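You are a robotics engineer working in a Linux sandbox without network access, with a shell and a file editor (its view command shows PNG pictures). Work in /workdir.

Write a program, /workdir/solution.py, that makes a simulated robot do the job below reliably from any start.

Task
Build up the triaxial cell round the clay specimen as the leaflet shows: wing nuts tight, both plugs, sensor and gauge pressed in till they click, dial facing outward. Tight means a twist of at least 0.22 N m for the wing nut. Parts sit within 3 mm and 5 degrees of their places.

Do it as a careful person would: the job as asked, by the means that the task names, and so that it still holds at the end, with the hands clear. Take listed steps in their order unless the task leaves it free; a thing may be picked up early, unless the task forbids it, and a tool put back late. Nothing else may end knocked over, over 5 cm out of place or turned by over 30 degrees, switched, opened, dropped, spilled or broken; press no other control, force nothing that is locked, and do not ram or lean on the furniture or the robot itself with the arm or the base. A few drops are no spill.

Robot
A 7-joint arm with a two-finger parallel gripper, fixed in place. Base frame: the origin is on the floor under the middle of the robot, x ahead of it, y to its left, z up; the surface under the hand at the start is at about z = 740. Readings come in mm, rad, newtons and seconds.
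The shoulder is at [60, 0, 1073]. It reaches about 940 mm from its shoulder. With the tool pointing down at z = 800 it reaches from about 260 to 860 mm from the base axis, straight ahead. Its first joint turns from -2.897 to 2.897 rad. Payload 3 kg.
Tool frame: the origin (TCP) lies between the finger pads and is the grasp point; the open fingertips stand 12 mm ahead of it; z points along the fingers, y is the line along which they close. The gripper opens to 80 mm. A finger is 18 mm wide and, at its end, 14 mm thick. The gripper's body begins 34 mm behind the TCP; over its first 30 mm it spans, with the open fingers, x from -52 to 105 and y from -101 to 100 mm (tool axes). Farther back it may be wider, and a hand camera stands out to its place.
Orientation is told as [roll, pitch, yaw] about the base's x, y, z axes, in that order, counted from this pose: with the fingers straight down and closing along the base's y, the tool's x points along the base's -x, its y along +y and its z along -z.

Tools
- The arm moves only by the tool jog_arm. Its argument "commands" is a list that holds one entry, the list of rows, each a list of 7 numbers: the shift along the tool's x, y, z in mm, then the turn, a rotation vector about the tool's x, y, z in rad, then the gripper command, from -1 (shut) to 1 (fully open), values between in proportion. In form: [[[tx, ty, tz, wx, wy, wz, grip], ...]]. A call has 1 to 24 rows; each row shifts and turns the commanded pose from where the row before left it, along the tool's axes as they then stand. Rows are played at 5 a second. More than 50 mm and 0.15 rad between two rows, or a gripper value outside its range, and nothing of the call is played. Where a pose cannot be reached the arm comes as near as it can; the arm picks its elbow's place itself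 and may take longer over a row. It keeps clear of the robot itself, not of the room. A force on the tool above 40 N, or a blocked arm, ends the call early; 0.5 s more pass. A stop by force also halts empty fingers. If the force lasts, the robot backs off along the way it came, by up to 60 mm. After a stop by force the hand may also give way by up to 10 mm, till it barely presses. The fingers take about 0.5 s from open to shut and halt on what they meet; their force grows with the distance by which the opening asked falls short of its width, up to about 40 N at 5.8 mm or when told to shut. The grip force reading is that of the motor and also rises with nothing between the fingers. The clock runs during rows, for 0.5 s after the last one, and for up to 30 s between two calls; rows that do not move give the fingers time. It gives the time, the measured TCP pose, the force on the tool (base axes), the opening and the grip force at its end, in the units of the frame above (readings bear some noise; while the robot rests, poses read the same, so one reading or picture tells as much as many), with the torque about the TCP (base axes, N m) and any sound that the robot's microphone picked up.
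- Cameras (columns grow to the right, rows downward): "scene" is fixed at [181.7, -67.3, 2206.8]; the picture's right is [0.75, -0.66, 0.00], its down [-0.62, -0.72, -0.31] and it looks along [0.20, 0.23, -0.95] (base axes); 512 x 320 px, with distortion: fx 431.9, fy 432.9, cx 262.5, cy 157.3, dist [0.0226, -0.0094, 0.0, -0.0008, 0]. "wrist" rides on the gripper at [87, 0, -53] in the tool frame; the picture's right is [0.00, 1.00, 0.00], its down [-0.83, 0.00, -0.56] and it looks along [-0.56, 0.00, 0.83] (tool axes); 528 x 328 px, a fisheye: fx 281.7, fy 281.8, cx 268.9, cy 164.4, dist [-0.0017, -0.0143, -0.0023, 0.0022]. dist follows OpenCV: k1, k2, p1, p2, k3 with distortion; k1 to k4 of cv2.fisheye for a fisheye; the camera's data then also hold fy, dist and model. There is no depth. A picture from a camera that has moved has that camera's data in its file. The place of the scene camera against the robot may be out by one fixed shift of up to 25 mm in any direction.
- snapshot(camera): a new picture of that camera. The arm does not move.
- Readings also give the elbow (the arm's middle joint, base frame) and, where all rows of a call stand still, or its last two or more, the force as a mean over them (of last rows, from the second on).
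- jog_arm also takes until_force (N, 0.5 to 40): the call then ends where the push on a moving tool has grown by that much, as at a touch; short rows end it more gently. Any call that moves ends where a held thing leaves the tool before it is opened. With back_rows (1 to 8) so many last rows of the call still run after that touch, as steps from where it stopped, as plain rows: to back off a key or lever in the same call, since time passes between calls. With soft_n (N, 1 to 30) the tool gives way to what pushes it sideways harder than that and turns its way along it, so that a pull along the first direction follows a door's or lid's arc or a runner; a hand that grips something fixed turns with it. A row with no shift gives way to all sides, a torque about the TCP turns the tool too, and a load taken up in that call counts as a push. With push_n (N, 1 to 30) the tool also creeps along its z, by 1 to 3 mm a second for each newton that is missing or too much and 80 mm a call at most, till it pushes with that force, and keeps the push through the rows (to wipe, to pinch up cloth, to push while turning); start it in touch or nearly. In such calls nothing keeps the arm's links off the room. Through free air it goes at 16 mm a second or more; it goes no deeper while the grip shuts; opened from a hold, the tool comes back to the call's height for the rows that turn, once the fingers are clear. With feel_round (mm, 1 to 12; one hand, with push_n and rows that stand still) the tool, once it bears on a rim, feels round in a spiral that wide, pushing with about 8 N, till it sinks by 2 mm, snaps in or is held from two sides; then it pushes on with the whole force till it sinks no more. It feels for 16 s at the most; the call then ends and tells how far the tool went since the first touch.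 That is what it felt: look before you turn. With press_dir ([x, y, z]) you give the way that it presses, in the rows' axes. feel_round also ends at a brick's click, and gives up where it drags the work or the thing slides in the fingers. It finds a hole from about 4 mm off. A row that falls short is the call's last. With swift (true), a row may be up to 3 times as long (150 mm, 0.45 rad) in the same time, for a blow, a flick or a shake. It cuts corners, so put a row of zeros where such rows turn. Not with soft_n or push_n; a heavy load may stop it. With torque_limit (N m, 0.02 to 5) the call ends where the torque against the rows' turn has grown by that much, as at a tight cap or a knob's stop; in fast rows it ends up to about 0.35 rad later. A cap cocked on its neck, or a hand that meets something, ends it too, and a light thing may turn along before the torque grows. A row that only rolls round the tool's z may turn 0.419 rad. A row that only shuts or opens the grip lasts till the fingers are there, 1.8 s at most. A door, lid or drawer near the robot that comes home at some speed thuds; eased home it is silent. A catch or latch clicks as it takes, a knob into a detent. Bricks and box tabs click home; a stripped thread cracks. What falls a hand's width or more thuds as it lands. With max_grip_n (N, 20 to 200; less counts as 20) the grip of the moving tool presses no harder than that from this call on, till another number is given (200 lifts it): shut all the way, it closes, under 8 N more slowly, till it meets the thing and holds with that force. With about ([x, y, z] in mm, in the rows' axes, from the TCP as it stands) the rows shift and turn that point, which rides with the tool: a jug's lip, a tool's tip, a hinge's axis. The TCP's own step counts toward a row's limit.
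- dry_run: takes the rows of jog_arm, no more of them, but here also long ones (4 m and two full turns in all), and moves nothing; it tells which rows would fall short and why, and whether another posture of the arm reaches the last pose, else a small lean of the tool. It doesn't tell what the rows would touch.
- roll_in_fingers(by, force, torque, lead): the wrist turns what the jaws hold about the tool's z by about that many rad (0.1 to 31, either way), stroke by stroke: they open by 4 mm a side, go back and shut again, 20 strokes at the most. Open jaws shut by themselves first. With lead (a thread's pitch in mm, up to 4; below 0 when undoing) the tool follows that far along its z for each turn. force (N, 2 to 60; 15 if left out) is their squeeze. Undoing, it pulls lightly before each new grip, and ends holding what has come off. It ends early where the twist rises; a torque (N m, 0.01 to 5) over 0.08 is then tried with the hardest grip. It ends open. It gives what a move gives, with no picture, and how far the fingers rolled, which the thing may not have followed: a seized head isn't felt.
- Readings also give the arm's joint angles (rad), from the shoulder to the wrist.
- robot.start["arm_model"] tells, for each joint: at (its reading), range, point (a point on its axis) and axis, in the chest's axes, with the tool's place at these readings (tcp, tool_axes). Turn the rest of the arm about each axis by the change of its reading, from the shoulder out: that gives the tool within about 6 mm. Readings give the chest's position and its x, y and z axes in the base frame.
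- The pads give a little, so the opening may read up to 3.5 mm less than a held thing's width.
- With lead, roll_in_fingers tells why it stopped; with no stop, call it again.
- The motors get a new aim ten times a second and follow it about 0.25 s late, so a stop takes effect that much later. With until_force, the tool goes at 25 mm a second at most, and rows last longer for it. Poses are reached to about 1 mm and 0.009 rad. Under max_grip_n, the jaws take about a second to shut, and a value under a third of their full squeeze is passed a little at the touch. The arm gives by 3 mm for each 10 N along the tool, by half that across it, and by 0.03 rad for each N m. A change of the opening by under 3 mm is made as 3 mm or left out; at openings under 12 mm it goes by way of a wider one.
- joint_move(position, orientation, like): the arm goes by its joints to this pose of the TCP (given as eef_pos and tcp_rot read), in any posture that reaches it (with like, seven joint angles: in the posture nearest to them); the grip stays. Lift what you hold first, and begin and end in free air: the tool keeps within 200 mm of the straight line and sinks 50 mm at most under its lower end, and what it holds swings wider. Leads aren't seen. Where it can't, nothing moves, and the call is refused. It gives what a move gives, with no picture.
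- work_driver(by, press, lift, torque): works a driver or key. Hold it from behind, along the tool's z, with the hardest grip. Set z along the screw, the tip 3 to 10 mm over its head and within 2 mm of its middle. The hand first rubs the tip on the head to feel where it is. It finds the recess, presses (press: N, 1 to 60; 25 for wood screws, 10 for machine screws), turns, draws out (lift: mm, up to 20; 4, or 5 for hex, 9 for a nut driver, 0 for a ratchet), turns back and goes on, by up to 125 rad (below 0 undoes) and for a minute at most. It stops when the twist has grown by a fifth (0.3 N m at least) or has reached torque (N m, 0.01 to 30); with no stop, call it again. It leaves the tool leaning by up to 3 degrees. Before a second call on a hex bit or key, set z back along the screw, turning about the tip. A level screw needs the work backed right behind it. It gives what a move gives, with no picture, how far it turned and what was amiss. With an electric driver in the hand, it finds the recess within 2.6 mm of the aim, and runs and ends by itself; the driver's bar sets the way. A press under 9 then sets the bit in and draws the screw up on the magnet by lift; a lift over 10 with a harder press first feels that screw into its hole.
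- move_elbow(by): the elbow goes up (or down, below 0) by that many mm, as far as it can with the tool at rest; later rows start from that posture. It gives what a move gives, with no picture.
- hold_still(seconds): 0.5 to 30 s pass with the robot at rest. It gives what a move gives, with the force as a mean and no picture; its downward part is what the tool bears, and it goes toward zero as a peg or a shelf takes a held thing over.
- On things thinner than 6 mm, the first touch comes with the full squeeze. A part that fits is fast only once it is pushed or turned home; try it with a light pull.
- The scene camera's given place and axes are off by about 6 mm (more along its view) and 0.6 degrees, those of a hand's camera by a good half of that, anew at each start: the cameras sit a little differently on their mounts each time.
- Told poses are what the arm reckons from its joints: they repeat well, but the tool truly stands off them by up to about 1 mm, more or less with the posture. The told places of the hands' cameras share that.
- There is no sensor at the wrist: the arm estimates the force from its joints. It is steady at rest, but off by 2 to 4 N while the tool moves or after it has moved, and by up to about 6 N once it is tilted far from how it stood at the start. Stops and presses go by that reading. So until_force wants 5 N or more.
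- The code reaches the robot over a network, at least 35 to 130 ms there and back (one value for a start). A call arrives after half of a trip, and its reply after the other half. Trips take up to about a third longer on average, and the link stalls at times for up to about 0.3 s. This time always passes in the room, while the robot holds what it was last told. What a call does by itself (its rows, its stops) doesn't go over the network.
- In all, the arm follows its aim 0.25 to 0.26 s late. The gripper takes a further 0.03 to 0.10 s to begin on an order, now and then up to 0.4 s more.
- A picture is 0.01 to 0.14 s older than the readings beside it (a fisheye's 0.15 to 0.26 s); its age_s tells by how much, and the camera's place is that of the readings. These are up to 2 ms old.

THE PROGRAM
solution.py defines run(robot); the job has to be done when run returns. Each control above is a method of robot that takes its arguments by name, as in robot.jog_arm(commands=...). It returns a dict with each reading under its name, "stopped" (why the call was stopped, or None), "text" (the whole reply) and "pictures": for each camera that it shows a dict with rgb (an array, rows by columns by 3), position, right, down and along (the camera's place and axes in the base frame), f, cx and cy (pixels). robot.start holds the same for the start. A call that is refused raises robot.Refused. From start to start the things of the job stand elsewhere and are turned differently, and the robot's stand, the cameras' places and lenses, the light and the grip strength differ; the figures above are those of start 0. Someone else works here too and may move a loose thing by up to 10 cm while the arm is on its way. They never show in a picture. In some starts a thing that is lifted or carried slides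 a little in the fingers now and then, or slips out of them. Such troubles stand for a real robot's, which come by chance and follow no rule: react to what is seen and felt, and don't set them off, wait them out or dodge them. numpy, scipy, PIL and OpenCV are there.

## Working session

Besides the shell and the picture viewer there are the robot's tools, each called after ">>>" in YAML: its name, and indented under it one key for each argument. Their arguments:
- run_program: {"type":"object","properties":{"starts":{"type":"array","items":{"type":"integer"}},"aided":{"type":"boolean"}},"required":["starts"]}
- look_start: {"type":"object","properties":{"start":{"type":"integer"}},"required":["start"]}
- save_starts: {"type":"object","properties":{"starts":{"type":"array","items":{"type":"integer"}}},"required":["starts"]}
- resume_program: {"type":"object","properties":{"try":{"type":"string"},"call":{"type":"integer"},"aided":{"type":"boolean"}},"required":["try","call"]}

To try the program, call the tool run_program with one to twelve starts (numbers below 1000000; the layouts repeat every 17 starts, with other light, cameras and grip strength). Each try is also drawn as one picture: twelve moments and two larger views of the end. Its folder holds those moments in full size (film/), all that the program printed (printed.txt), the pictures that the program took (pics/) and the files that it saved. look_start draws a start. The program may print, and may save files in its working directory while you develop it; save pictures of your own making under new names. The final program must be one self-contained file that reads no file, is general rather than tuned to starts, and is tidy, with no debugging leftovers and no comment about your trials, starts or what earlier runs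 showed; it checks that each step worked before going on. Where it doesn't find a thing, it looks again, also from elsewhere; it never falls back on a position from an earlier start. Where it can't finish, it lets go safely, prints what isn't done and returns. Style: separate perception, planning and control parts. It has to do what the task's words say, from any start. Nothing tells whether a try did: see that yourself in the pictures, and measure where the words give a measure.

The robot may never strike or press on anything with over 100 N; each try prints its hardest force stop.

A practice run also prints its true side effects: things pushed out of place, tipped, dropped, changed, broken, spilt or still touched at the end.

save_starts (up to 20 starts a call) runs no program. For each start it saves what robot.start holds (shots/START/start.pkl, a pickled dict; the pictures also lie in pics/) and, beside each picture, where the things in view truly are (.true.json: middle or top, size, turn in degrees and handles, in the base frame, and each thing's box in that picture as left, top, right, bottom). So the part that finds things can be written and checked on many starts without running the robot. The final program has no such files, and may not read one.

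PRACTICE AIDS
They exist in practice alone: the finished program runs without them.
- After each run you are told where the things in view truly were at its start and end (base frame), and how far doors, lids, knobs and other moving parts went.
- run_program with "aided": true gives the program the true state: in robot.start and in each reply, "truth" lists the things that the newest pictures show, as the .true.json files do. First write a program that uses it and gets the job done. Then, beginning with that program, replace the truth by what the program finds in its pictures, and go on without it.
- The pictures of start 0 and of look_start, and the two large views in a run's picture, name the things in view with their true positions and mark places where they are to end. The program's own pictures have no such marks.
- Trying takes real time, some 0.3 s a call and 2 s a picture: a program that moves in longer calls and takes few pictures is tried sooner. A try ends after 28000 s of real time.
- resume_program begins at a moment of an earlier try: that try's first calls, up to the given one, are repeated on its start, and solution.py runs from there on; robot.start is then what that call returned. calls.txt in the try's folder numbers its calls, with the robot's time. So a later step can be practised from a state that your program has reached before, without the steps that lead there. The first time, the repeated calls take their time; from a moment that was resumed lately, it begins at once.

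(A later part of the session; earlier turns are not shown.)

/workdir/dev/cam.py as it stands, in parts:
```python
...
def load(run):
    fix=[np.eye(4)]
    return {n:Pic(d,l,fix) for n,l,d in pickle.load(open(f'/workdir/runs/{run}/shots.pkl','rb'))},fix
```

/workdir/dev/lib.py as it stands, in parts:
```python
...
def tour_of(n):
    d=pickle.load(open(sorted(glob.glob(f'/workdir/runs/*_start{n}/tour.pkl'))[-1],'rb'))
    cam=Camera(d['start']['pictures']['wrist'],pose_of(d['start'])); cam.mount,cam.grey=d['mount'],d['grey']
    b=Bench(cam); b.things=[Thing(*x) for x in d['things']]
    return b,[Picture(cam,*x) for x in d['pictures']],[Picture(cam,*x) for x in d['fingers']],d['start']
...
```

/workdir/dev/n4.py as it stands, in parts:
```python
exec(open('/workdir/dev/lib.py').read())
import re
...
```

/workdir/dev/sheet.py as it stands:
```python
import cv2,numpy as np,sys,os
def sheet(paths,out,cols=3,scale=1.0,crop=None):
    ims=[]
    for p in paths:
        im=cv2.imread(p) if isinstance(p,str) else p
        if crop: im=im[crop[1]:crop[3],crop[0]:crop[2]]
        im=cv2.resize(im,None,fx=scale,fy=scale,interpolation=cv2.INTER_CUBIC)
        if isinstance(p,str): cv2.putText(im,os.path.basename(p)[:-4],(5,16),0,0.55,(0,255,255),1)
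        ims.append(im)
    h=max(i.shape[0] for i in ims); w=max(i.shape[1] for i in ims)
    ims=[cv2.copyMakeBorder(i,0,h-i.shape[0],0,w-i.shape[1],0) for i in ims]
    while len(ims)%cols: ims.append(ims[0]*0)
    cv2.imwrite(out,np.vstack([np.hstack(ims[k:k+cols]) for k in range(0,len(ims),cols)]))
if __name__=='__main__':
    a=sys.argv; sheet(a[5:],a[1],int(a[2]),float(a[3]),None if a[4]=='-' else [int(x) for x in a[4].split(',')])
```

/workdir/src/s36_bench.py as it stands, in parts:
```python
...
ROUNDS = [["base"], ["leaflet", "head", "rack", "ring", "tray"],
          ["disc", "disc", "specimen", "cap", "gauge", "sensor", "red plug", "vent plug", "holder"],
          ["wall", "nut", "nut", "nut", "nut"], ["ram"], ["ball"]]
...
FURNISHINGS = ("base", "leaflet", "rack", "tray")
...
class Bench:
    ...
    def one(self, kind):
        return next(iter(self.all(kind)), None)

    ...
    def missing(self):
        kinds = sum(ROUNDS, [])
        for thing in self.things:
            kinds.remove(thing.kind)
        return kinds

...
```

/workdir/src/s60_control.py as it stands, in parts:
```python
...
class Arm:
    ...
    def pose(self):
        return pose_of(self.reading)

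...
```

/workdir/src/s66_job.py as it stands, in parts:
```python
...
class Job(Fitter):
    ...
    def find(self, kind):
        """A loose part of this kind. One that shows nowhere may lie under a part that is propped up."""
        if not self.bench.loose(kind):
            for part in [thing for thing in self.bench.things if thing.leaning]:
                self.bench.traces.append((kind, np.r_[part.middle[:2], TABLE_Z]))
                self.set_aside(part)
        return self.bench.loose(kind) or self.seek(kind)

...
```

```bash
cd /workdir; cat src/s62* src/s64*
```

```text
# ============================================================================
# Control, 2: travelling over the bench and looking at it
# ============================================================================

class Scout:
    """Takes the hand from place to place, takes pictures and keeps the belief about the bench up to date."""

    def __init__(self, robot):
        self.arm, self.kinematics = Arm(robot), Kinematics(robot.start)
        self.bench = Bench(Camera(robot.start["pictures"]["wrist"], self.arm.pose))
        self.held, self.grasp = None, np.eye(4)

    def space(self, without=None):
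        """The room round the hand. It keeps higher than anything that is not found yet or that someone may move."""
        things = [thing for thing in self.bench.things if thing not in (self.held, without)]
        loose = [thing.kind for thing in things if not thing.fitted and thing.kind not in FURNISHINGS]
        headroom = max([80.0] + [float(np.ptp(SHAPES[kind].skin[:, 2])) for kind in loose + self.bench.missing()])
        return Space(self.kinematics, things, headroom)

    def carried(self):
        load = [apply(inverse(self.grasp), self.held.shape.skin)] if self.held else []
        return np.vstack([finger_points(self.arm.width)] + load)

    def travel(self, goal):
        """Goes to the goal by a way that the arm says it can follow, if need be from an easier posture."""
        space = self.space()
        for fresh in (False, True):
            if fresh:
                self.ease(space, goal)
            for route in routes(space, self.arm.joints, self.arm.aim, goal, self.carried()):
                if self.arm.can_follow(route):
                    return self.arm.move(*route)
        raise Unreachable("there is no way there")

    def hover(self, tool):
        """Goes to the travelling height over a pose, in a posture that leaves the arm room on its way down to it."""
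        space = self.space()
        over = raised(tool, space.cruise_lack([tool], self.carried())[0])
        self.travel(over)
        (now, room), (best, _) = self.kinematics.solve([tool], self.arm.joints, 12, 0.0), self.kinematics.reach([tool])
        if room[0] < 0 or space.arm_lack(now)[0] > max(-10, space.arm_lack(best)[0] + 3):
            high = raised(over, 60)
            self.arm.follow([high])
            self.arm.take_posture(high, self.kinematics.solve([high], best)[0][0])
            self.arm.move(over)

    def ease(self, space, goal):
        """Goes high over the bench and takes up the posture there that suits the goal."""
        azimuth = self.kinematics.azimuth(self.arm.aim[:3, 3])
        place = self.kinematics.around(azimuth, 480, TABLE_Z + 500)
        self.arm.follow([raised(self.arm.aim, space.cruise_lack([self.arm.aim], self.carried())[0])])
        self.arm.follow([raised(self.arm.aim, place[2] - self.arm.aim[2, 3] - 150), frame(place, self.arm.aim[:3, :3])])
        if self.arm.pose[2, 3] < place[2] - 60:
            raise Trouble("the arm cannot rise")
        high = frame(place) @ turn_z(azimuth - self.kinematics.azimuth(goal[:3, 3])) @ frame(axes=goal[:3, :3])
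        self.arm.take_posture(high, self.kinematics.reach([high])[0][0])

    def look(self):
        self.arm.rest()
        rgb = self.arm.robot.snapshot(camera="wrist")["pictures"]["wrist"]["rgb"]
        load = Thing(self.held.kind, self.arm.pose @ inverse(self.grasp)) if self.held else None
        return Picture(self.bench.camera, rgb, self.arm.pose, self.arm.width, load)

    def look_from(self, views):
        """Pictures from those of the views that the arm can get to."""
        pictures = []
        for view in views:
            with contextlib.suppress(Unreachable):
                self.travel(view)
                pictures.append(self.look())
        return pictures

    def look_at(self, spots, side=0.0):
        space = self.space()
        views = [close_view(space, stop, side) for stop in tour(spots, self.arm.aim[:3, 3])]
        return self.look_from([view for view in views if view is not None])

    def survey(self):
        """Calibrates the camera and finds all things: first from high up, then from close by."""
        bench, kinematics = self.bench, self.kinematics
        pictures = self.look_from(ring_of_views(kinematics, np.radians(range(90, 9, -20)), 380, -0.2))
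        fingers = pictures[-1:]
        for opening in (50, 22):
            self.arm.set_fingers(opening)
            fingers.append(self.look())
        self.arm.set_fingers(80)
        bench.calibrate_by_fingers(fingers)
        pictures += self.look_from(ring_of_views(kinematics, np.radians(range(-10, -71, -20)), 380, -0.2))
        bench.find(["base"], pictures, kinematics.shoulder, 850)
        middle = kinematics.azimuth(bench.one("base").middle) if bench.things else 0.0
        sweep = np.radians(range(-53, 60, 15) if bench.things else range(-90, 91, 15))
        pictures += self.look_from(ring_of_views(kinematics, middle + sweep, 590, 0.0))
        bench.things.clear()
        bench.find(["base"], pictures, kinematics.shoulder, 850)
        if not bench.things:
            raise Trouble("the cell's base is nowhere to be seen")
        bench.calibrate_by_base(fingers, pictures)
        centre = bench.one("base").pose[:3, 3]
        bench.find(bench.missing(), pictures, centre, 700)
        small = [thing for thing in bench.things if thing.kind not in FURNISHINGS]
        spots = [np.r_[thing.middle[:2], TABLE_Z] for thing in small]
        pictures += self.look_at(spots)
        bench.calibrate_by_all(fingers, pictures)
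        bench.things = [thing for thing in bench.things if thing.kind in FURNISHINGS]
        bench.find(bench.missing(), pictures, centre, 700)
        bench.footprint = [Thing(thing.kind, thing.pose) for thing in bench.things]

    def seek(self, kind):
        """Looks for a missing thing: round the places where one was lost, and then all over the bench."""
        bench, known = self.bench, len(self.bench.things)
        self.arm.set_fingers(80)
        grid = np.mgrid[-60:1000:130, -1000:1000:130, TABLE_Z:TABLE_Z + 1].reshape(3, -1).T
        rounds = [(place + 75 * circle(4), place, 190) for lost, place in bench.traces[::-1] if lost == kind][:3]
        for spots, centre, reach in rounds + [(grid[outside(bench.footprint, grid) < 70], self.kinematics.shoulder, 950)]:
            pictures = self.look_at([spot for spot in spots if 240 < self.kinematics.radius(spot) < 950])
            if pictures:
                bench.find([kind], pictures, centre, reach)
            if len(bench.things) > known:
                return bench.things[-1]
        raise Trouble(f"the {kind} is nowhere to be seen")

    def look_round(self, place):
        """Finds out anew what stands round a place, from high enough to be clear of a cell that has been moved."""
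        bench, azimuth = self.bench, self.kinematics.azimuth(place)
        self.arm.set_fingers(80)
        radius = float(np.clip(self.kinematics.radius(place), 400, 620))
        pictures = self.look_from(ring_of_views(self.kinematics, azimuth + np.array([-0.25, 0.0, 0.25]), radius, 0.0))
        near = [thing for thing in bench.things if np.linalg.norm(thing.middle[:2] - place[:2]) < 100 + thing.shape.size]
        for thing in near:
            if not thing.fitted and thing.kind != "ball" and not bench.confirm(thing, best_views(thing, pictures)):
                if thing.kind in FURNISHINGS:
                    bench.relocate(thing, pictures)
                else:
                    bench.lose(thing)
        bench.find(bench.missing(), pictures, place, 220)
# ============================================================================
# Control, 3: taking a part and putting it somewhere
# ============================================================================

PITCH, RUN_DOWN = 1.25, 5.5
PROBES = np.vstack([np.zeros(3), circle(6), 1.9 * circle(12)])


class Fitter(Scout):
    """Carries out transfers. Each end of one is looked at first, and each step is checked by feel."""

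    def rise(self):
        """Goes straight up to the travelling height."""
        self.arm.follow([raised(self.arm.aim, self.space().cruise_lack([self.arm.aim], self.carried())[0])], pace=20)

    def lower(self, tool, beyond=0.0, force=5.0):
        """Goes straight down to the pose, or a little beyond it, till something is met. Gives the height that is left."""
        left = self.arm.aim[2, 3] - tool[2, 3]
        if left < 25 or not self.arm.feel(raised(tool, 14), 8.0, 5.0):
            self.arm.feel(raised(tool, -beyond), force, 2.0)
        return self.arm.pose[2, 3] - tool[2, 3]

    def line_up(self, tool, height):
        """Stands the hand so high over the pose. It comes there from above, so that small corrections are not lost."""
        if self.arm.aim[2, 3] - tool[2, 3] < height + 4:
            self.arm.move(raised(self.arm.aim, tool[2, 3] + height + 4 - self.arm.aim[2, 3]))
        self.arm.move(raised(tool, self.arm.aim[2, 3] - tool[2, 3] - 2), raised(tool, height), pace=25)

    def clear_height(self, tool, least):
        """How high over the pose the hand and its load are clear of everything near them."""
        return max(least, self.space().lack([tool], np.vstack([HAND_POINTS, self.carried()]), 7)[0] + 8)

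    def pat(self, tool, opening, force=5.0):
        """Touches down on the pose with empty fingers. Gives how much higher than thought the touch is."""
        self.hover(tool)
        self.arm.set_fingers(opening)
        self.line_up(tool, self.clear_height(tool, 18))
        height = self.lower(tool, 6, force)
        self.rise()
        return height

    def feel_height(self, point):
        spins = [tool_pose(point + TIP_AHEAD * UP, self.kinematics.azimuth(point) + angle) for angle in (0, -0.8, 0.8)]
        return self.pat(easiest(self.space(), spins), 0)

    def sight(self, part, hold, expected):
        """Stands the hand over the part, if a close look shows it where it is expected. Tells whether it does."""
        pictures = []
        self.arm.set_fingers(80)
        self.hover(expected @ hold.pose)
        for nearer in (0, 4):
            pictures.append(self.look())
            if not self.bench.confirm(part, pictures):
                raise Missing(f"the {part.kind} is not where it was")
            part.pose = respun(part, expected)
            tool = part.pose @ hold.pose
            distance, angle = gap(expected @ hold.pose, tool)
            if distance > 4 or angle > 0.12:
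                return False
            self.line_up(tool, self.clear_height(tool, 30) - nearer)
        return True

    def reach_round(self, part, hold, opening):
        self.arm.set_fingers(opening)
        if self.lower(part.pose @ hold.pose) > 2.5:
            raise Trouble(f"something is in the way of the fingers at the {part.kind}")
        if self.arm.reading["stopped"]:
            self.arm.follow([raised(self.arm.aim, 1.2)])

    def pick(self, part, transfer):
        """Takes the part and lifts it. Tells whether it was there to be taken."""
        arm, hold = self.arm, transfer.hold
        if not self.sight(part, hold, transfer.start):
            return False
        self.reach_round(part, hold, transfer.start_opening)
        if not hold.takes(arm.set_fingers(HELD_FROM_INSIDE.get(part.kind, 0.0), GENTLE.get(part.kind, 200.0))):
            arm.set_fingers(transfer.start_opening)
            raise Missing(f"the fingers did not get the {part.kind}")
        self.held, self.grasp = part, centred(inverse(part.pose) @ arm.pose, hold.pose)
        self.rise()
        return True

    def look_at_load(self):
        """Takes a picture, and corrects the grasp where the part has moved between the pads."""
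        picture = self.look()
        if not 4 < self.arm.width < 68:
            raise Slipped("the part slipped out of the fingers")
        self.grasp = inverse(fit_load(picture).pose) @ picture.tool
        return picture

    def place(self, stand, pose, opening):
        """Brings the held part to a stand, in this pose, and lets go of it there."""
        part, change, pictures = self.held, LEVEL, []
        self.hover(pose @ self.grasp)
        for nearer in (0, 4):
            pictures.append(self.look_at_load())
            if stand.host and Outline(pictures[-1], stand.host).share > 0.38:
                before = stand.host.pose
                if not self.bench.confirm(stand.host, pictures):
                    raise Trouble(f"the {stand.host.kind} is not where it was")
                change = stand.host.pose @ inverse(before) @ change
            tool = change @ pose @ self.grasp
            self.line_up(tool, self.clear_height(tool, 20) - nearer)
        getattr(self, "put_" + stand.way)(tool)
        part.pose = change @ respun(Thing(part.kind, stand.pose), pose)
        if stand.way == "screw":
            part.pose = self.arm.pose @ inverse(self.grasp)
        part.racked, part.shunned = stand.host is not None and stand.host.kind == "rack", []
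        self.let_go(opening)

    def put_back(self, opening):
        """Returns the held part to where it was taken from."""
        part = self.held
        shunned, rack = part.shunned, self.bench.one("rack") if part.racked else None
        self.rise()
        self.place(Stand(part.pose, [LEVEL], "slide" if rack else "lay", rack), part.pose, opening)
        part.shunned = shunned

    def let_go(self, opening):
        inside = self.held.kind in HELD_FROM_INSIDE
        self.held = None
        self.arm.set_fingers(opening if inside else max(opening, self.arm.width + 5))
        self.rise()

    def put_lay(self, tool):
        self.lower(tool, 5)

    def put_set(self, tool):
        if abs(self.lower(tool, 5)) > 3.5:
            raise Trouble(f"the {self.held.kind} does not come to rest at its height")
        if self.held.kind == "ring":
            self.arm.follow([raised(self.arm.aim, 1.2)])

    def put_drop(self, tool):
        if self.lower(tool) > 3:
            raise Trouble(f"something is in the way of the {self.held.kind}")

    def probe(self, tool, rim, step, force):
        """Touches down on the pose, and then round it, till the part sinks under the rim. Gives the height that is left."""
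        for offset in step * PROBES:
            trial = shift(*offset) @ tool
            if offset.any():
                self.line_up(trial, self.arm.pose[2, 3] - tool[2, 3] + 1.5)
            left = self.lower(trial, 5, force)
            if left < rim:
                return left
        raise Trouble(f"the {self.held.kind} does not go in")

    def put_slide(self, tool):
        """Lowers the part into or over its host."""
        if self.probe(tool, 2.5, 1.3, 12.0 if self.held.kind in ("head", "wall") else 6.0) < -3.5:
            raise Trouble(f"the {self.held.kind} does not come to rest at its height")

    def put_press(self, tool):
        """Finds the socket, and pushes harder and harder till the part is heard to go home."""
        self.arm.heard = ""
        self.probe(tool, RACKED[self.held.kind][1] - 3.0, 1.0, 6.0)
        for force in (14.0, 24.0, 34.0):
            if self.arm.clicked:
                return
            self.arm.feel(raised(self.arm.aim, tool[2, 3] - self.arm.aim[2, 3] - 14), force, 1.5)
            log("pressed", force, round(self.arm.pose[2, 3] - tool[2, 3], 1), self.arm.clicked)
        if not self.arm.clicked:
            raise Trouble(f"the {self.held.kind} did not click")

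    def put_screw(self, tool):
        """Feels the height of the rod's end, finds where the nut sinks onto it, and runs the nut most of the way down."""
        rim = 0.0
        for side in (-3, 3, 0):
            self.line_up(tool @ shift(y=side), 5)
            rim = max(rim, self.lower(tool @ shift(y=side), 4)) if side else rim
        self.probe(tool, rim - 1.0, 1.3, 5.0)
        floor = self.arm.pose[2, 3] - RUN_DOWN
        for _ in range(4):
            left = self.arm.pose[2, 3] - floor
            if left > 0.4 and self.roll(min(20.0, 2 * math.pi * left / PITCH), 0.12):
                break

    def roll(self, angle, torque):
        """Screws on what is between the fingers, and ends with them open. Tells whether the twist rose to the torque."""
        text = self.arm.call("roll_in_fingers", by=angle, lead=PITCH, force=30, torque=torque)["text"]
        self.arm.aim, self.arm.opening = self.arm.pose, self.arm.width
        return "rose to the torque" in text

    def sight_nut(self, nut):
        """Stands the hand over a fitted nut. Gives the hold on its hub and the opening for it."""
        for _ in range(4):
            hold, pose, opening = Planner(self.space(nut), self.bench, nut).upright_hold()
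            if self.sight(nut, hold, pose):
                return hold, opening
        raise Trouble("the fingers cannot get at a nut")

    def feel_nut(self, nut):
        """Corrects the height of a fitted nut, by touching its hub on both sides of the wings."""
        nut.vague = 1.5
        hold, _ = self.sight_nut(nut)
        self.arm.set_fingers(12)
        nut.vague = 0.0
        nut.pose = raised(nut.pose, self.lower(raised(nut.pose @ hold.pose, HUB_TOP - HUB_TIPS), 8))
        self.rise()

    def turn_nut(self, nut, angle, torque):
        """Screws a fitted nut on by this angle, or till it takes this torque. Tells whether it does."""
        self.reach_round(nut, *self.sight_nut(nut))
        grasp, tight = inverse(nut.pose) @ self.arm.pose, self.roll(angle, torque)
        nut.pose = self.arm.pose @ inverse(grasp)
        self.arm.set_fingers(max(self.arm.width, 40))
        self.rise()
        return tight


def centred(measured, meant):
    """The grasp as measured, but for what the closing fingers set right: they draw the part to their middle."""
    error = inverse(meant) @ measured
    return meant @ frame(error[:3, 3] * (1, 0, 1)) @ turn(turn_vector(error) * (0, 1, 0))
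```

```bash
cd /workdir; cat src/s66*; cat dev/hook.py; cat dev/lg.sh dev/ed.py
```

```text
# ============================================================================
# Control, 4: the job
# ============================================================================

TRIES, AWKWARD = 14, 11.0
STACKED = ("disc", "specimen", "cap")


class Job(Fitter):
    """Works through the leaflet's steps, checks each of them, and sets right what went amiss."""

    def __init__(self, robot):
        super().__init__(robot)
        self.seats, self.tight = leaflet_seats(), False

    def carry(self, part, transfer):
        """Tries one transfer. Tells whether it was made; if not, the hand is empty and clear again."""
        try:
            try:
                if not self.pick(part, transfer):
                    return False
                self.place(transfer.stand, transfer.end, transfer.end_opening)
                return True
            except (Missing, Slipped):
                raise
            except Trouble:
                part.shunned.append(transfer.start @ transfer.hold.pose)
                place = (transfer.end if self.held else part.pose)[:3, 3]
                if self.held:
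                    self.put_back(transfer.start_opening)
                    self.bench.traces += [(None, place)] * (transfer.stand.host is None)
                self.rise()
                self.look_round(place)
        except Missing:
            self.rise()
            self.bench.lose(part)
        except Slipped:
            self.held = None
            self.bench.lose(part, self.arm.pose[:3, 3])
            self.rise()
        return False

    def set_aside(self, part):
        """Moves a part to an open place on the bench. Tells whether there is a way to do that."""
        for _ in range(4):
            transfer = Planner(self.space(part), self.bench, part).first_transfer()
            if transfer is None:
                return False
            if self.carry(part, transfer) or part not in self.bench.things:
                break
        return True

    def clear_the_way(self):
        """Moves aside, while it is easier, the parts that the growing cell would crowd."""
        for part in [thing for thing in self.bench.things if thing.kind in (*RACKED, "nut")]:
            later = Planner(Space(self.kinematics, foreseen(self.bench, self.seats, part), 80.0), self.bench, part).access()
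            if later > AWKWARD and Planner(self.space(part), self.bench, part).access() < later - 3:
                self.set_aside(part)

    def find(self, kind):
        """A loose part of this kind. One that shows nowhere may lie under a part that is propped up."""
        if not self.bench.loose(kind):
            for part in [thing for thing in self.bench.things if thing.leaning]:
                self.bench.traces.append((kind, np.r_[part.middle[:2], TABLE_Z]))
                self.set_aside(part)
        return self.bench.loose(kind) or self.seek(kind)

    def fit(self, seat):
        misfits = 0
        for _ in range(TRIES):
            part, goal = self.find(seat.kind), goal_of(seat, self.bench)
            transfer = Planner(self.space(part), self.bench, part).first_transfer(goal)
            if transfer is None:
                if not any(map(self.set_aside, blockers(self.kinematics, self.bench, part))):
                    self.look_round(part.middle)
            elif self.carry(part, transfer):
                part.merit += 1
                if transfer.stand is goal:
                    if self.sits(seat, part, 1.6 + 0.4 * misfits):
                        part.fitted, seat.part = True, part
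                        return
                    misfits += 1
        raise Trouble(f"the {seat.name} could not be fitted")

    def sits(self, seat, part, slack):
        """Checks a part that has just been let go on its seat. Those that slide or click home were checked by feel."""
        bench = self.bench
        if part.kind in ("ring", "ball"):
            part.pose = seat.pose(bench)
        if part.kind == "ring":
            return self.press_ring_down()
        if part.kind == "ball":
            return self.feel_height(apply(part.pose, 7 * UP)) > -5 or bench.lose(part)
        if part.kind == "wall":
            bench.confirm(bench.one("base"), [self.look()])
            part.pose = seat.pose(bench)
        if part.kind in STACKED:
            pictures = [self.look()]
            if not bench.confirm(bench.one("base"), pictures) or not bench.confirm(part, pictures):
                return bench.lose(part)
            log("sits", (part.pose - seat.pose(bench))[:2, 3])
            return gap(part.pose, seat.pose(bench))[0] < slack
        return True

    def press_ring_down(self):
        """The ring may hang on the boss. Open fingers that come down to the boss's top, both ways across, free it."""
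        over = self.bench.one("base").pose @ shift(z=BOSS_TOP + TIP_AHEAD)
        tools = [[over @ turn_z(angle) @ spin @ FINGERS_DOWN for spin in HALF_TURNS] for angle in (0, math.pi / 2)]
        if max(self.pat(easiest(self.space(), pair), 80, 12.0) for pair in tools) > 2.5:
            raise Trouble("the ring does not go down round the boss")
        return True

    def tighten(self):
        """One nut that goes home early would tip the head. So all are brought near to it, and then tightened crosswise."""
        head, nuts = self.bench.one("head"), [seat.part for seat in self.seats if seat.kind == "nut"]
        top = head.pose[2, 3] + HEAD_TOP + self.feel_height(apply(head.pose, (0, 0, BUSH_TOP)))
        for nut in nuts:
            for _ in range(4):
                self.feel_nut(nut)
                play = nut.pose[2, 3] - top
                log("play", round(play, 1))
                if play < 1.6:
                    break
                self.turn_nut(nut, min(17.0, 2 * math.pi * (play - 0.9) / PITCH), 0.12)
        checkpoint(self, "level")
        for nut in nuts * 3:
            if not any(self.turn_nut(nut, 17, 0.35) for _ in range(3)):
                raise Trouble("a nut does not get tight")
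        self.tight = True

    def build(self):
        if not self.bench.things:
            self.survey()
        for seat in self.seats:
            if seat.part:
                continue
            if seat.kind in ("wall", "head"):
                self.clear_the_way()
            if seat.kind == "vent plug" and not self.tight and not CFG.get("only"):
                self.tighten()
            self.fit(seat)

    def withdraw(self):
        """Sets down whatever the hand still holds, and takes the hand up and away."""
        with contextlib.suppress(Trouble):
            if self.held:
                self.lower(raised(self.arm.aim, TABLE_Z - self.arm.aim[2, 3]))
                self.let_go(self.arm.width - 10)
        with contextlib.suppress(Trouble):
            self.rise()
            self.arm.follow([raised(self.arm.aim, 60)])

    def undone(self):
        return [seat.name for seat in self.seats if not seat.part] + ["tightening the nuts"] * (not self.tight)


def run(robot):
    job = Job(robot)
    try:
        job.build()
    except (Trouble, robot.Refused) as trouble:
        print(f"Stopped: {trouble}. Not done: {', '.join(job.undone())}.")
    job.withdraw()
# ---- development only: logging and checkpoints
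import pickle,json,os,time,traceback
np.set_printoptions(precision=1,suppress=True,linewidth=200)
CFG=json.load(open('/workdir/dev/cfg.json'))
NAMES={'cell base':'base','red sealing ring':'ring','porous disc':'disc','clay specimen':'specimen','brass loading cap':'cap','steel ball':'ball','clear cell wall':'wall','blue cell head':'head','loading ram':'ram','wing nut':'nut','yellow vent plug':'vent plug','blue pressure sensor':'sensor','pressure gauge':'gauge','red blanking plug':'red plug','ball holder':'holder','ribbed parts board':'tray'}
LOG=open('log.txt','w'); STATE=dict(calls=0,truth=[],pics=0,job=None)
def log(*a): print(f"[{STATE['calls']}]",*a,file=LOG,flush=True)
class Spy:
    def __init__(s,r): s.r=r; s.start=r.start; s.Refused=r.Refused
    def __getattr__(s,n):
        def f(**k):
            STATE['calls']+=1; r=getattr(s.r,n)(**k)
            if n=='snapshot': STATE['truth']=r.get('truth',[]); STATE['pics']+=1
            elif n!='dry_run':
                extra=[l for l in r['text'].split('\n') if l and not l.startswith(('time_s','eef','tcp_','force','moment','width','gripper_f','joint','elbow','chest','mean f','mean m')) and 'stops so far' not in l]
                extra=[e.split('; the commanded pose')[0].replace('the force on the tool changed by as much as was asked','touch')[:200].replace('stopped: the twist at the wrist rose to the torque asked for','TORQUE').replace('fingers rolled: ','') for e in extra]
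                if extra and not (len(extra)==1 and extra[0].endswith('touch') and k.get('until_force',0)<9) or len(k)>1 and 'max_grip_n' not in k and 'until_force' not in k: log('  ',n[:4],*[f'{a}={b}' for a,b in k.items() if a not in('lead','force','commands','press_dir','position','orientation','like')],np.array(r['eef_pos']),'F',r['force'],*(('M',r['moment'][2],'yaw',r['tcp_rot'][2]) if n[:4]=='roll' or 'torque_limit' in k else ()),'w',r['width'],extra)
            return r
        return f
def err(t):
    c=[x for x in STATE['truth'] if NAMES.get(x['name'])==t.kind]
    if not c: return ''
    x=min(c,key=lambda x:np.linalg.norm(x['centre']-t.middle)); return f"TB {x['centre']-t.middle} t{x['tilt']} y{x['yaw']:.0f}"
def wrap_method(cls,name,before=None,after=None):
    old=getattr(cls,name)
    def new(s,*a,**k):
        if before: before(s,*a,**k)
        try: r=old(s,*a,**k)
        except Trouble as e:
            if not hasattr(e,'said'): e.said=1; log('TROUBLE',name,e); print(STATE['calls'],str(e)[-34:],end='; ')
            raise
        if after: after(s,r,*a,**k)
        return r
    setattr(cls,name,new)
tl=lambda T:round(math.degrees(math.acos(max(-1,min(1,-T[2,2])))))
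def _c0(s,t,p,*a): STATE['was']=t.pose
wrap_method(Bench,'confirm',_c0,lambda s,r,t,p,*a:log('confirm',t.kind,r,round(s.noted,2),'moved',t.pose[:3,3]-STATE['was'][:3,3],round(gap(t.pose,STATE['was'])[1],3),err(t)))
wrap_method(Fitter,'pick',lambda s,p,t:log('PICK',p.kind,p.middle,'cost',round(t.cost),'tilt',tl(t.start@t.hold.pose),tl(t.end@t.hold.pose),'->',t.stand.way,t.stand.host and t.stand.host.kind,'w',t.hold.width,t.hold.exact,t.start_opening),lambda s,r,p,t:log('picked',r,s.arm.width))
wrap_method(Fitter,'place'); wrap_method(Fitter,'put_back',lambda s,*a:log('PUT BACK')); wrap_method(Job,'set_aside',lambda s,p:log('ASIDE',p.kind),lambda s,r,p:log('aside',r)); wrap_method(Scout,'look_round',lambda s,p:log('LOOK ROUND',p))
wrap_method(Fitter,'lower',None,lambda s,r,*a,**k:log('L',round(r,1),(s.arm.pose-a[0])[:2,3]))
wrap_method(Scout,'seek',lambda s,k:(log('SEEK',k),print('seek',k,end='; ')),lambda s,r,k:log('found',r.middle,r.merit,err(r)))
def _look(s,p):
    if CFG.get('save'): pickle.dump(dict(rgb=p.rgb,tool=p.tool,opening=p.opening,load=p.load and (p.load.kind,p.load.pose),things=[(t.kind,t.pose,t.fitted) for t in s.bench.things if t is not s.held],truth=STATE['truth'],mount=s.bench.camera.mount,grey=s.bench.camera.grey),open(f"look{STATE['calls']:04d}.pkl",'wb'))
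wrap_method(Scout,'look',None,_look)
_fit_load=fit_load
def fit_load(p):
    n=p.load; f=_fit_load(p); d=inverse(p.tool)@f.pose@inverse(n.pose)@p.tool
    log('in hand',f.kind,*(() if f is n else ('SLID',round(f.merit,2),d[:3,3],round(math.degrees(turn_vector(d)[1]),1),'nominal',err(n),'fit')),err(f)); return f
def checkpoint(s,name):
    b=s.bench; idx=lambda t:None if t is None else b.things.index(t)
    d=dict(things=[{k:v for k,v in vars(t).items() if k!='shape'} for t in b.things],foot=[(t.kind,t.pose) for t in b.footprint],cam=vars(b.camera),seats=[idx(x.part) for x in s.seats],aim=s.arm.aim,opening=s.arm.opening,kin=vars(s.kinematics),last=b.traces,tight=s.tight)
    pickle.dump(d,open(f"cp{STATE['calls']}.pkl",'wb')); log('CHECKPOINT',name,'t',s.arm.reading['time_s'],'cpu',round(time.process_time()))
wrap_method(Scout,'survey',None,lambda s,r:(log('survey missing',s.bench.missing(),' '.join(f'{t.kind[:4]}{t.merit:.2f}' for t in s.bench.things)),checkpoint(s,'survey')))
wrap_method(Job,'fit',None,lambda s,r,seat:checkpoint(s,seat.name))
wrap_method(Fitter,'turn_nut',None,lambda s,r,n,a,t:log('TURNED',round(a,1),t,r,'foot',round(n.pose[2,3]-740,1)))
wrap_method(Job,'tighten',None,lambda s,r:checkpoint(s,'tight'))
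def restore(robot,path):
    d=pickle.load(open(path,'rb')); st=pickle.load(open('/workdir/shots/0/start.pkl','rb'))
    real=robot.start; robot.start=st; job=Job(robot); robot.start=real
    job.arm.reading=robot.hold_still(seconds=0.5); job.arm.aim,job.arm.opening=d['aim'],d['opening']
    b=job.bench; vars(b.camera).update(d['cam']); vars(job.kinematics).update(d['kin']); b.traces=d['last']; job.tight=d['tight']
    for x in d['things']: t=Thing(x['kind'],x['pose']); vars(t).update(x); b.things.append(t)
    b.footprint=[Thing(*x) for x in d['foot']]
    for seat,k in zip(job.seats,d['seats']): seat.part=None if k is None else b.things[k]
    STATE['calls']=int(os.path.basename(path)[2:-4])+1
    return job
def run(robot):
    robot=Spy(robot)
    job=restore(robot,'/workdir/runs/'+CFG['resume']) if CFG.get('resume') else Job(robot)
    if CFG.get('only'): job.seats=[s for s in job.seats if s.kind in CFG['only'] or s.part]
    try: experiment(job) if 'experiment' in globals() else job.build()
    except Exception as e: print(repr(e) if isinstance(e,Trouble) else traceback.format_exc()[-500:])
    job.withdraw(); print('undone',job.undone()[:1],end=' ')
    print('calls',STATE['calls'],'pics',STATE['pics'],'cpu',round(time.process_time()),'t',job.arm.reading['time_s'])
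# lg.sh run [from] [to] [start]: compact log (V=regex of lines to leave out)
f=$(ls -d /workdir/runs/$(printf %03d $1)_*${4:-}| head -1)/log.txt
awk -v a=${2:-0} -v b=${3:-99999} '{ if (match($0,/^\[[0-9]+\]/)) {n=substr($0,2,RLENGTH-2)+0} if (n>=a && n<=b) print }' $f | sed "s/  */ /g; s/\[ /[/g; s/'//g" | grep -v "${V:-zzzz}" | cut -c1-${W:-190} | awk '{ if ($2=="L") printf " | L%s %s%s", $3,$4,$5; else printf "\n%s", $0 } END {print ""}' | head -${N:-70}
def sub(path,old,new):
    path=__import__('glob').glob('/workdir/src/'+path+'*')[0] if '/' not in path else path
    s=open(path).read(); assert s.count(old)==1,(path,s.count(old),old); open(path,'w').write(s.replace(old,new))
def cut(path,a,b,new=''):
    path=__import__('glob').glob('/workdir/src/'+path+'*')[0] if '/' not in path else path
    s=open(path).read(); i=s.index(a); j=s.index(b,i) if b else len(s); open(path,'w').write(s[:i]+new+s[j:])
```

```bash
cd /workdir; ls runs | tail -20; d=$(ls -d runs/036_*63); grep -n "CHECKPOINT" $d/log.txt | cut -c1-80; grep -A400 "CHECKPOINT level" $d/log.txt | grep "roll\|TURNED" | sed "s/  */ /g" | cut -c1-200 | head -40; cat dev/lib.py; cat dev/tr3.py
```

```text
030_start64
031_start64
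032_start64
033_start64
034_start64
035_start52
035_start55
035_start57
035_start60
036_start51
036_start52
036_start53
036_start54
036_start55
036_start56
036_start58
036_start59
036_start60
036_start62
036_start63
2:[123] CHECKPOINT survey t 136.8 cpu 152
25:[189] CHECKPOINT sealing ring t 288.9 cpu 157
39:[217] CHECKPOINT lower disc t 333.3 cpu 159
53:[245] CHECKPOINT specimen t 376.4 cpu 161
67:[273] CHECKPOINT upper disc t 417.5 cpu 162
94:[334] CHECKPOINT loading cap t 501.8 cpu 166
106:[367] CHECKPOINT ball t 555.3 cpu 168
118:[397] CHECKPOINT cell wall t 608.5 cpu 175
128:[424] CHECKPOINT cell head t 657.8 cpu 182
152:[487] CHECKPOINT wing nut 1 t 912.8 cpu 195
211:[638] CHECKPOINT wing nut 2 t 1385.3 cpu 305
247:[733] CHECKPOINT wing nut 3 t 1709.0 cpu 338
321:[937] CHECKPOINT wing nut 4 t 2245.9 cpu 450
485:[1505] CHECKPOINT level t 3489.1 cpu 487
607:[1945] CHECKPOINT tight t 4793.6 cpu 510
657:[2060] CHECKPOINT vent plug t 4985.6 cpu 522
751:[2347] CHECKPOINT loading ram t 5414.9 cpu 538
828:[2549] CHECKPOINT red plug t 5746.3 cpu 570
853:[2606] CHECKPOINT gauge t 5849.5 cpu 582
885:[2685] CHECKPOINT sensor t 5972.5 cpu 589
[1526] roll by=17 torque=0.35 [597.7 -74. 938.5] F [0.9, -0.6, -2.2] M -0.12 yaw -0.164 w 29.0 ['17.0', 'strokes: 7']
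[1528] TURNED 17 0.35 False foot 182.8
[1546] roll by=17 torque=0.35 [598.3 -73.8 936.7] F [0.6, 0.8, -2.1] M -0.1 yaw -1.89 w 29.0 ['17.0', 'strokes: 6']
[1548] TURNED 17 0.35 False foot 180.6
[1569] roll by=17 torque=0.35 [598.6 -73.2 937.3] F [1.1, 0.0, -1.5] M -0.18 yaw 1.094 w 49.1 ['3.543', 'strokes: 4', 'TORQUE']
[1571] TURNED 17 0.35 True foot 180.8
[1591] roll by=17 torque=0.35 [ 493.9 -181.9 942.7] F [-0.3, 1.0, -3.3] M -0.11 yaw 2.403 w 48.8 ['3.77', 'strokes: 5', 'stopped: it turns too hard, or the strokes slip, at about 0.26 N m']
[1593] TURNED 17 0.35 False foot 186.2
[1612] roll by=17 torque=0.35 [ 494.3 -182.2 942.5] F [0.5, -0.4, -1.6] M 0.03 yaw 1.135 w 29.0 ['1.85', 'strokes: 4', 'TORQUE']
[1614] TURNED 17 0.35 True foot 186.4
[1632] roll by=17 torque=0.35 [492. -76.3 940.9] F [0.8, -0.2, -2.9] M -0.15 yaw -0.129 w 48.8 ['3.211', 'strokes: 4', 'stopped: it turns too hard, or the strokes slip, at about 0.27 N m']
[1634] TURNED 17 0.35 False foot 185.1
[1654] roll by=17 torque=0.35 [491.8 -76.2 941.6] F [-0.3, -0.3, -4.0] M -0.06 yaw 2.801 w 49.1 ['3.421', 'strokes: 4', 'TORQUE']
[1656] TURNED 17 0.35 True foot 185.7
[1674] roll by=17 torque=0.35 [ 599.3 -180.5 940.1] F [0.8, -0.2, -2.1] M -0.1 yaw -0.731 w 29.0 ['17.0', 'strokes: 7']
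[1676] TURNED 17 0.35 False foot 183.3
[1701] roll by=17 torque=0.35 [ 600.2 -180.4 938.1] F [0.5, 0.3, -1.5] M -0.03 yaw -2.437 w 29.0 ['17.0', 'strokes: 6']
[1703] TURNED 17 0.35 False foot 182.1
[1723] roll by=17 torque=0.35 [ 600.6 -179.8 938.1] F [1.6, 0.3, -3.0] M 0.01 yaw -1.351 w 29.3 ['2.705', 'strokes: 3', 'TORQUE']
[1725] TURNED 17 0.35 True foot 182.0
[1745] roll by=17 torque=0.35 [600.8 -71.7 937.1] F [0.1, 1.3, -1.9] M -0.06 yaw 0.304 w 29.7 ['0.367', 'strokes: 2', 'TORQUE']
[1747] TURNED 17 0.35 True foot 180.8
[1767] roll by=17 torque=0.35 [ 495.4 -182.3 940.9] F [0.0, 0.3, -2.9] M -0.09 yaw 0.445 w 29.0 ['17.0', 'strokes: 7']
[1769] TURNED 17 0.35 False foot 185.2
[1788] roll by=17 torque=0.35 [ 495.5 -182.5 939.2] F [1.3, -0.5, -2.7] M -0.04 yaw -1.237 w 29.0 ['17.0', 'strokes: 7']
[1790] TURNED 17 0.35 False foot 182.8
[1810] roll by=17 torque=0.35 [ 494.9 -182. 938. ] F [-0.1, 0.1, -3.3] M 0.02 yaw 0.759 w 49.1 ['4.241', 'strokes: 4', 'TORQUE']
[1812] TURNED 17 0.35 True foot 181.7
[1833] roll by=17 torque=0.35 [492.1 -75.7 941.5] F [0.4, 0.2, -2.7] M 0.0 yaw 1.318 w 49.3 ['5.096', 'strokes: 4', 'TORQUE']
[1835] TURNED 17 0.35 True foot 185.4
[1855] roll by=17 torque=0.35 [ 600.7 -179.8 938.4] F [0.6, -1.3, -3.5] M -0.09 yaw 1.306 w 29.3 ['1.065', 'strokes: 2', 'TORQUE']
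[1857] TURNED 17 0.35 True foot 182.3
[1878] roll by=17 torque=0.35 [601.5 -71. 938.1] F [0.2, -1.2, -2.5] M -0.03 yaw 0.408 w 29.3 ['0.367', 'strokes: 2', 'TORQUE']
[1880] TURNED 17 0.35 True foot 181.4
[1900] roll by=17 torque=0.35 [ 495.8 -181.7 937.8] F [0.9, 0.5, -2.9] M -0.08 yaw -1.756 w 29.7 ['1.78', 'strokes: 3', 'TORQUE']
[1902] TURNED 17 0.35 True foot 181.7
[1922] roll by=17 torque=0.35 [492.5 -75.8 941.2] F [-0.3, 0.4, -3.6] M -0.11 yaw -0.054 w 28.8 ['1.85', 'strokes: 4', 'TORQUE']
[1924] TURNED 17 0.35 True foot 185.3
[1943] roll by=17 torque=0.35 [ 601.1 -178.9 938.2] F [0.2, 0.2, -2.4] M -0.07 yaw 0.799 w 29.0 ['0.96', 'strokes: 2', 'TORQUE']
[1945] TURNED 17 0.35 True foot 182.2
import glob,pickle,sys,time,os
for f in sorted(glob.glob('/workdir/src/s*.py')): exec(compile(open(f).read(),f,'exec'))
sys.path.insert(0,'/workdir/dev')
from sheet import sheet
np.set_printoptions(precision=2,suppress=True,linewidth=170)
def survey_of(n):
    shots,truth,start=pickle.load(open(glob.glob(f'/workdir/runs/*_start{n}/survey.pkl')[0],'rb'))
    cam=Camera(start['pictures']['wrist'],pose_of(start))
    return cam,{k:Picture(cam,d['rgb'],pose_of(l),l['width']) for k,l,d in shots},truth,start
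NAMES={'cell base':'base','red sealing ring':'ring','porous disc':'disc','clay specimen':'specimen','brass loading cap':'cap','steel ball':'ball','clear cell wall':'wall','blue cell head':'head','loading ram':'ram','wing nut':'nut','yellow vent plug':'vent plug','blue pressure sensor':'sensor','pressure gauge':'gauge','red blanking plug':'red plug','ball holder':'holder','ribbed parts board':'tray'}
def true_things(truth):
    out=[]
    for t in truth:
        k=NAMES.get(t['name'])
        if k is None: continue
        c=np.array(t['centre']); y=math.radians(t['yaw']); sh=SHAPES[k]
        if t['tilt']>45: R=turn_z(y if k in('nut','gauge') else y-math.pi/2)@turn_x(math.pi/2)
        else: R=turn_z(y)
        T=frame(c)@R@frame(-sh.middle)
        if any(o.kind==k and np.linalg.norm(o.middle-c)<5 for o in out): continue
        out.append(Thing(k,T))
    return out
STARTS=[n for n in range(51,68) if n!=64]
def crop(p,things,centre,half=30,scale=4,others=(),gain=1.3):
    c=p.project(np.array(centre)[None])[0]; M=np.array([[scale,0,scale*(half-c[0])],[0,scale,scale*(half-c[1])]])
    im=cv2.warpAffine(np.clip(p.rgb[:,:,::-1]*gain,0,255).astype(np.uint8),M,(int(2*half*scale),)*2,flags=cv2.INTER_CUBIC)
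    for t in things:
        o=Outline(p,t,others)
        for u,v in o.pixels@M[:,:2].T+M[:,2]: cv2.circle(im,(int(round(u)),int(round(v))),0,(0,255,0),-1)
    return im
def label(im,s): cv2.putText(im,s,(3,12),0,0.42,(0,255,255),1); return im
def tour_of(n):
    d=pickle.load(open(sorted(glob.glob(f'/workdir/runs/*_start{n}/tour.pkl'))[-1],'rb'))
    cam=Camera(d['start']['pictures']['wrist'],pose_of(d['start'])); cam.mount,cam.grey=d['mount'],d['grey']
    b=Bench(cam); b.things=[Thing(*x) for x in d['things']]
    return b,[Picture(cam,*x) for x in d['pictures']],[Picture(cam,*x) for x in d['fingers']],d['start']
def truth_of(n):
    if n==64:
        L=[('cell base',397,402,837,-46),('red sealing ring',159,434,759,0),('porous disc',33,480,760,0),('porous disc',74,538,760,0),('clay specimen',645,231,778,0),('brass loading cap',215,289,750,0),('steel ball',327,153,747,0),('clear cell wall',272,554,812,0),('blue cell head',175,784,763,-82),('loading ram',486,299,778,0),('wing nut',609,279,749,-92),('wing nut',453,90,749,-3),('wing nut',527,107,749,-14),('wing nut',609,-49,749,-88),('yellow vent plug',361,119,748,-42),('blue pressure sensor',563,36,751,164),('pressure gauge',725,66,751,5)]
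        return true_things([dict(name=a,centre=(x,y,z),yaw=w,tilt=90*any(k in a for k in('nut','plug','sensor','gauge'))) for a,x,y,z,w in L])
    return true_things(pickle.load(open(glob.glob(f'/workdir/runs/*_start{n}/survey.pkl')[0],'rb'))[1])
def miss(t,T):
    c=[o for o in T if o.kind==t.kind]
    if not c: return None
    o=min(c,key=lambda o:np.linalg.norm((o.middle-t.middle)[:2]))
    ang=gap(o.pose,t.pose)[1] if t.kind in('head','base') else angle_between(o.pose[:3,2],t.pose[:3,2])
    return np.linalg.norm((o.middle-t.middle)[:2]),math.degrees(ang)
FAILS=[(51,'nut',821),(51,'red plug',657),(52,'nut',840),(52,'sensor',702),(53,'nut',423),(54,'gauge',733),(57,'nut',749),(58,'nut',708),(59,'nut',735),(60,'nut',567),(62,'nut',616),(62,'nut',511),(65,'nut',800),(65,'red plug',738),(65,'gauge',886),(65,'sensor',868),(66,'vent plug',659),(67,'nut',478)]
def scene(n,kind,r):
    b,P,F,start=tour_of(n); T=truth_of(n); kin=Kinematics(start)
    K=[Thing(*x) for x in pickle.load(open(f'/workdir/dev/found{n}.pkl','rb'))]
    if n in(62,66): K=[k for k in K if k.kind!='nut']+[t for t in T if t.kind=='nut']
    K=[k for k in K if k.kind!='ball']+[t for t in T if t.kind=='ball']
    b.things=K; b.footprint=[Thing(t.kind,t.pose) for t in K]
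    for seat in leaflet_seats():
        part=[t for t in b.all(seat.kind) if not t.fitted][0]
        if part.kind==kind and abs(kin.radius(part.middle)-r)<2: return b,kin,part,seat
        part.pose=seat.pose(b); part.fitted=True
def describe(t,kin):
    a,b=t.start@t.hold.pose,t.end@t.hold.pose
    tl=lambda T:round(math.degrees(math.acos(-T[2,2])))
    w={'set':'T','slide':'R'}.get(t.stand.way) if t.stand.host is None or t.stand.host.kind=='rack' else 'G'
    return f"{w}{tl(a)}/{tl(b)}"+('n' if abs(t.start_opening-t.hold.width)<9 or abs(t.end_opening-t.hold.width)<9 else '')
START0=pickle.load(open('/workdir/shots/0/start.pkl','rb'))
def look_of(run,call):
    d=pickle.load(open(glob.glob(f'/workdir/runs/{run:03d}_*/look{call:04d}.pkl')[0] if isinstance(run,int) else f'/workdir/runs/{run}/look{call:04d}.pkl','rb'))
    cam=Camera(START0['pictures']['wrist'],pose_of(START0)); cam.mount,cam.grey=d['mount'],d['grey']
    p=Picture(cam,d['rgb'],d['tool'],d['opening'],d['load'] and Thing(*d['load']))
    b=Bench(cam)
    for k,T,f in d['things']: t=Thing(k,T); t.fitted=f; b.things.append(t)
    p.truth=d['truth']
    return b,p
def grid(ims,cols,path='/workdir/dev/out.png'):
    h,w=max(i.shape[0] for i in ims),max(i.shape[1] for i in ims)
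    G=np.zeros((h*((len(ims)+cols-1)//cols),w*cols,3),np.uint8)
    for k,i in enumerate(ims): G[k//cols*h:k//cols*h+i.shape[0],k%cols*w:k%cols*w+i.shape[1]]=i
    cv2.imwrite(path,G)
def job_of(path):
    d=pickle.load(open('/workdir/runs/'+path,'rb'))
    class R: start=START0
    job=Job(R); job.arm.aim=d['aim']
    b=job.bench; vars(b.camera).update(d['cam']); vars(job.kinematics).update(d['kin']); b.traces=d['last'] or []
    for x in d['things']: t=Thing(x['kind'],x['pose']); vars(t).update(x); b.things.append(t)
    b.footprint=[Thing(*x) for x in d['foot']]
    for seat,k in zip(job.seats,d['seats']): seat.part=None if k is None else b.things[k]
    return job
import pickle,glob,sys,numpy as np,math
# stack against the base, in the base's axes, by time
for run in sys.argv[1:]:
  for R in sorted(glob.glob(f'/workdir/runs/{run}*/calls.txt')):
    R=R[:-10]; t={int(l.split()[0]):float(l.split()[1]) for l in open(R+'/calls.txt') if l[0].isdigit()}; rows=[]
    for f in sorted(glob.glob(R+'/look*.pkl')):
        T=pickle.load(open(f,'rb'))['truth']; g=lambda n,z:[x for x in T if x['name']==n and abs(x['centre'][2]-z)<1.5]
        b,s,c=g('cell base',837),g('clay specimen',835),g('brass loading cap',890)
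        if b and c and s:
            y=math.radians(b[0]['yaw']); M=np.array([[math.cos(y),math.sin(y)],[-math.sin(y),math.cos(y)]])
            o=[M@(np.array(x[0]['centre'][:2])-b[0]['centre'][:2])-(0,26) for x in(s,c)]
            rows.append((t.get(int(f[-8:-4]),0),*o[0],*o[1]))
    rows=np.array(rows)
    if len(rows): print(R[-11:],*['%d:(%.1f %.1f|%.1f %.1f)'%tuple(ch.mean(0)) for ch in np.array_split(rows,min(6,len(rows)))])
```

```bash
cd /workdir; for d in runs/02[7-9]* runs/03*; do [ -f $d/log.txt ] || continue; awk -v d=${d#runs/} '/PICK/{p=$3; n++} /left the tool|slipped/{if(last!=n){printf "%s pick#%d %s %s\n",d,n,p,substr($0,1,60)}; last=n} /SLID/{s++} END{if(n)print d,"picks",n,"slid",s+0}' $d/log.txt; done | sed 's/  */ /g'; python3 -c "
import pickle;s=pickle.load(open('/workdir/shots/0/start.pkl','rb'));print(s['arm_model']['range'])"
```

```text
027_start64 picks 1 slid 0
028_start64 pick#5 cap [227] jog_ {} [215. 289.2 844.8] F [0.4, 0.7, 0.4] w 0.0
028_start64 picks 5 slid 0
030_start64 picks 13 slid 0
031_start64 picks 4 slid 0
032_start64 picks 14 slid 0
033_start64 pick#9 nut [492] jog_ [524.6 102.7 829.8] F [-1.2, -0.6, -1.4] w 0.0
033_start64 picks 13 slid 1
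035_start52 picks 8 slid 1
035_start55 pick#14 vent [747] jog_ [381.6 577.7 923.6] F [0.4, 0.3, -0.1] w 0.0 [
035_start55 picks 14 slid 7
035_start57 picks 11 slid 1
035_start60 pick#4 head [235] jog_ [437.1 624.8 954.7] F [-1.4, -0.6, -0.2] w 0.0
035_start60 pick#17 vent [610] jog_ [539.1 340.4 961.3] F [0.9, -1.6, -0.3] w 0.0 
035_start60 picks 17 slid 6
036_start51 picks 25 slid 1
036_start55 pick#21 nut [668] jog_ [556.3 80.1 821.3] F [0.5, -0.5, 1.5] w 0.0 [
036_start55 picks 22 slid 0
036_start59 pick#12 nut [435] jog_ [457. 180.7 788.3] F [1.0, -1.1, -0.6] w 0.0 
036_start59 picks 36 slid 0
036_start63 picks 58 slid 6
[[-2.86234, 2.86234], [-1.72788, 1.72788], [-2.86234, 2.86234], [0.10472, 3.03687], [-2.86234, 2.86234], [-0.57596, 3.12414], [-3.64774, 2.07694]]
```

```bash
cd /workdir; python3 - <<'E'
import pickle
for n in (0,1,5,9): 
    s=pickle.load(open(f'/workdir/shots/{n}/start.pkl','rb'));print(s['arm_model']['range'][6], s['joint angles'][6])
E
cat > dev/mem.py <<'E'
exec(open('/workdir/dev/lib.py').read())
import resource
rss=lambda:resource.getrusage(0).ru_maxrss//1024
print('import',rss())
b,P,F,start=tour_of(int(sys.argv[1])); print('pics',len(P),rss())
base=b.one('base'); b.things=[t for t in b.things if t.kind in FURNISHINGS]
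for r in ROUNDS:
    t=time.time(); b.find([k for k in b.missing() if k in r],P,base.pose[:3,3],700); print(r[0],rss(),round(time.time()-t),b.missing()[:2])
E
python3 dev/mem.py 57
```

```text
[-3.64774, 2.07694] 1.6
[-3.64774, 2.07694] -0.098
[-3.64774, 2.07694] 0.705
[-3.64774, 2.07694] 1.344
import 92
pics 29 249
base 249 0 ['head', 'ring']
leaflet 332 3 ['disc', 'disc']
disc 418 17 ['wall', 'nut']
wall 435 16 ['ram', 'ball']
ram 435 1 ['ball']
ball 495 1 []
```

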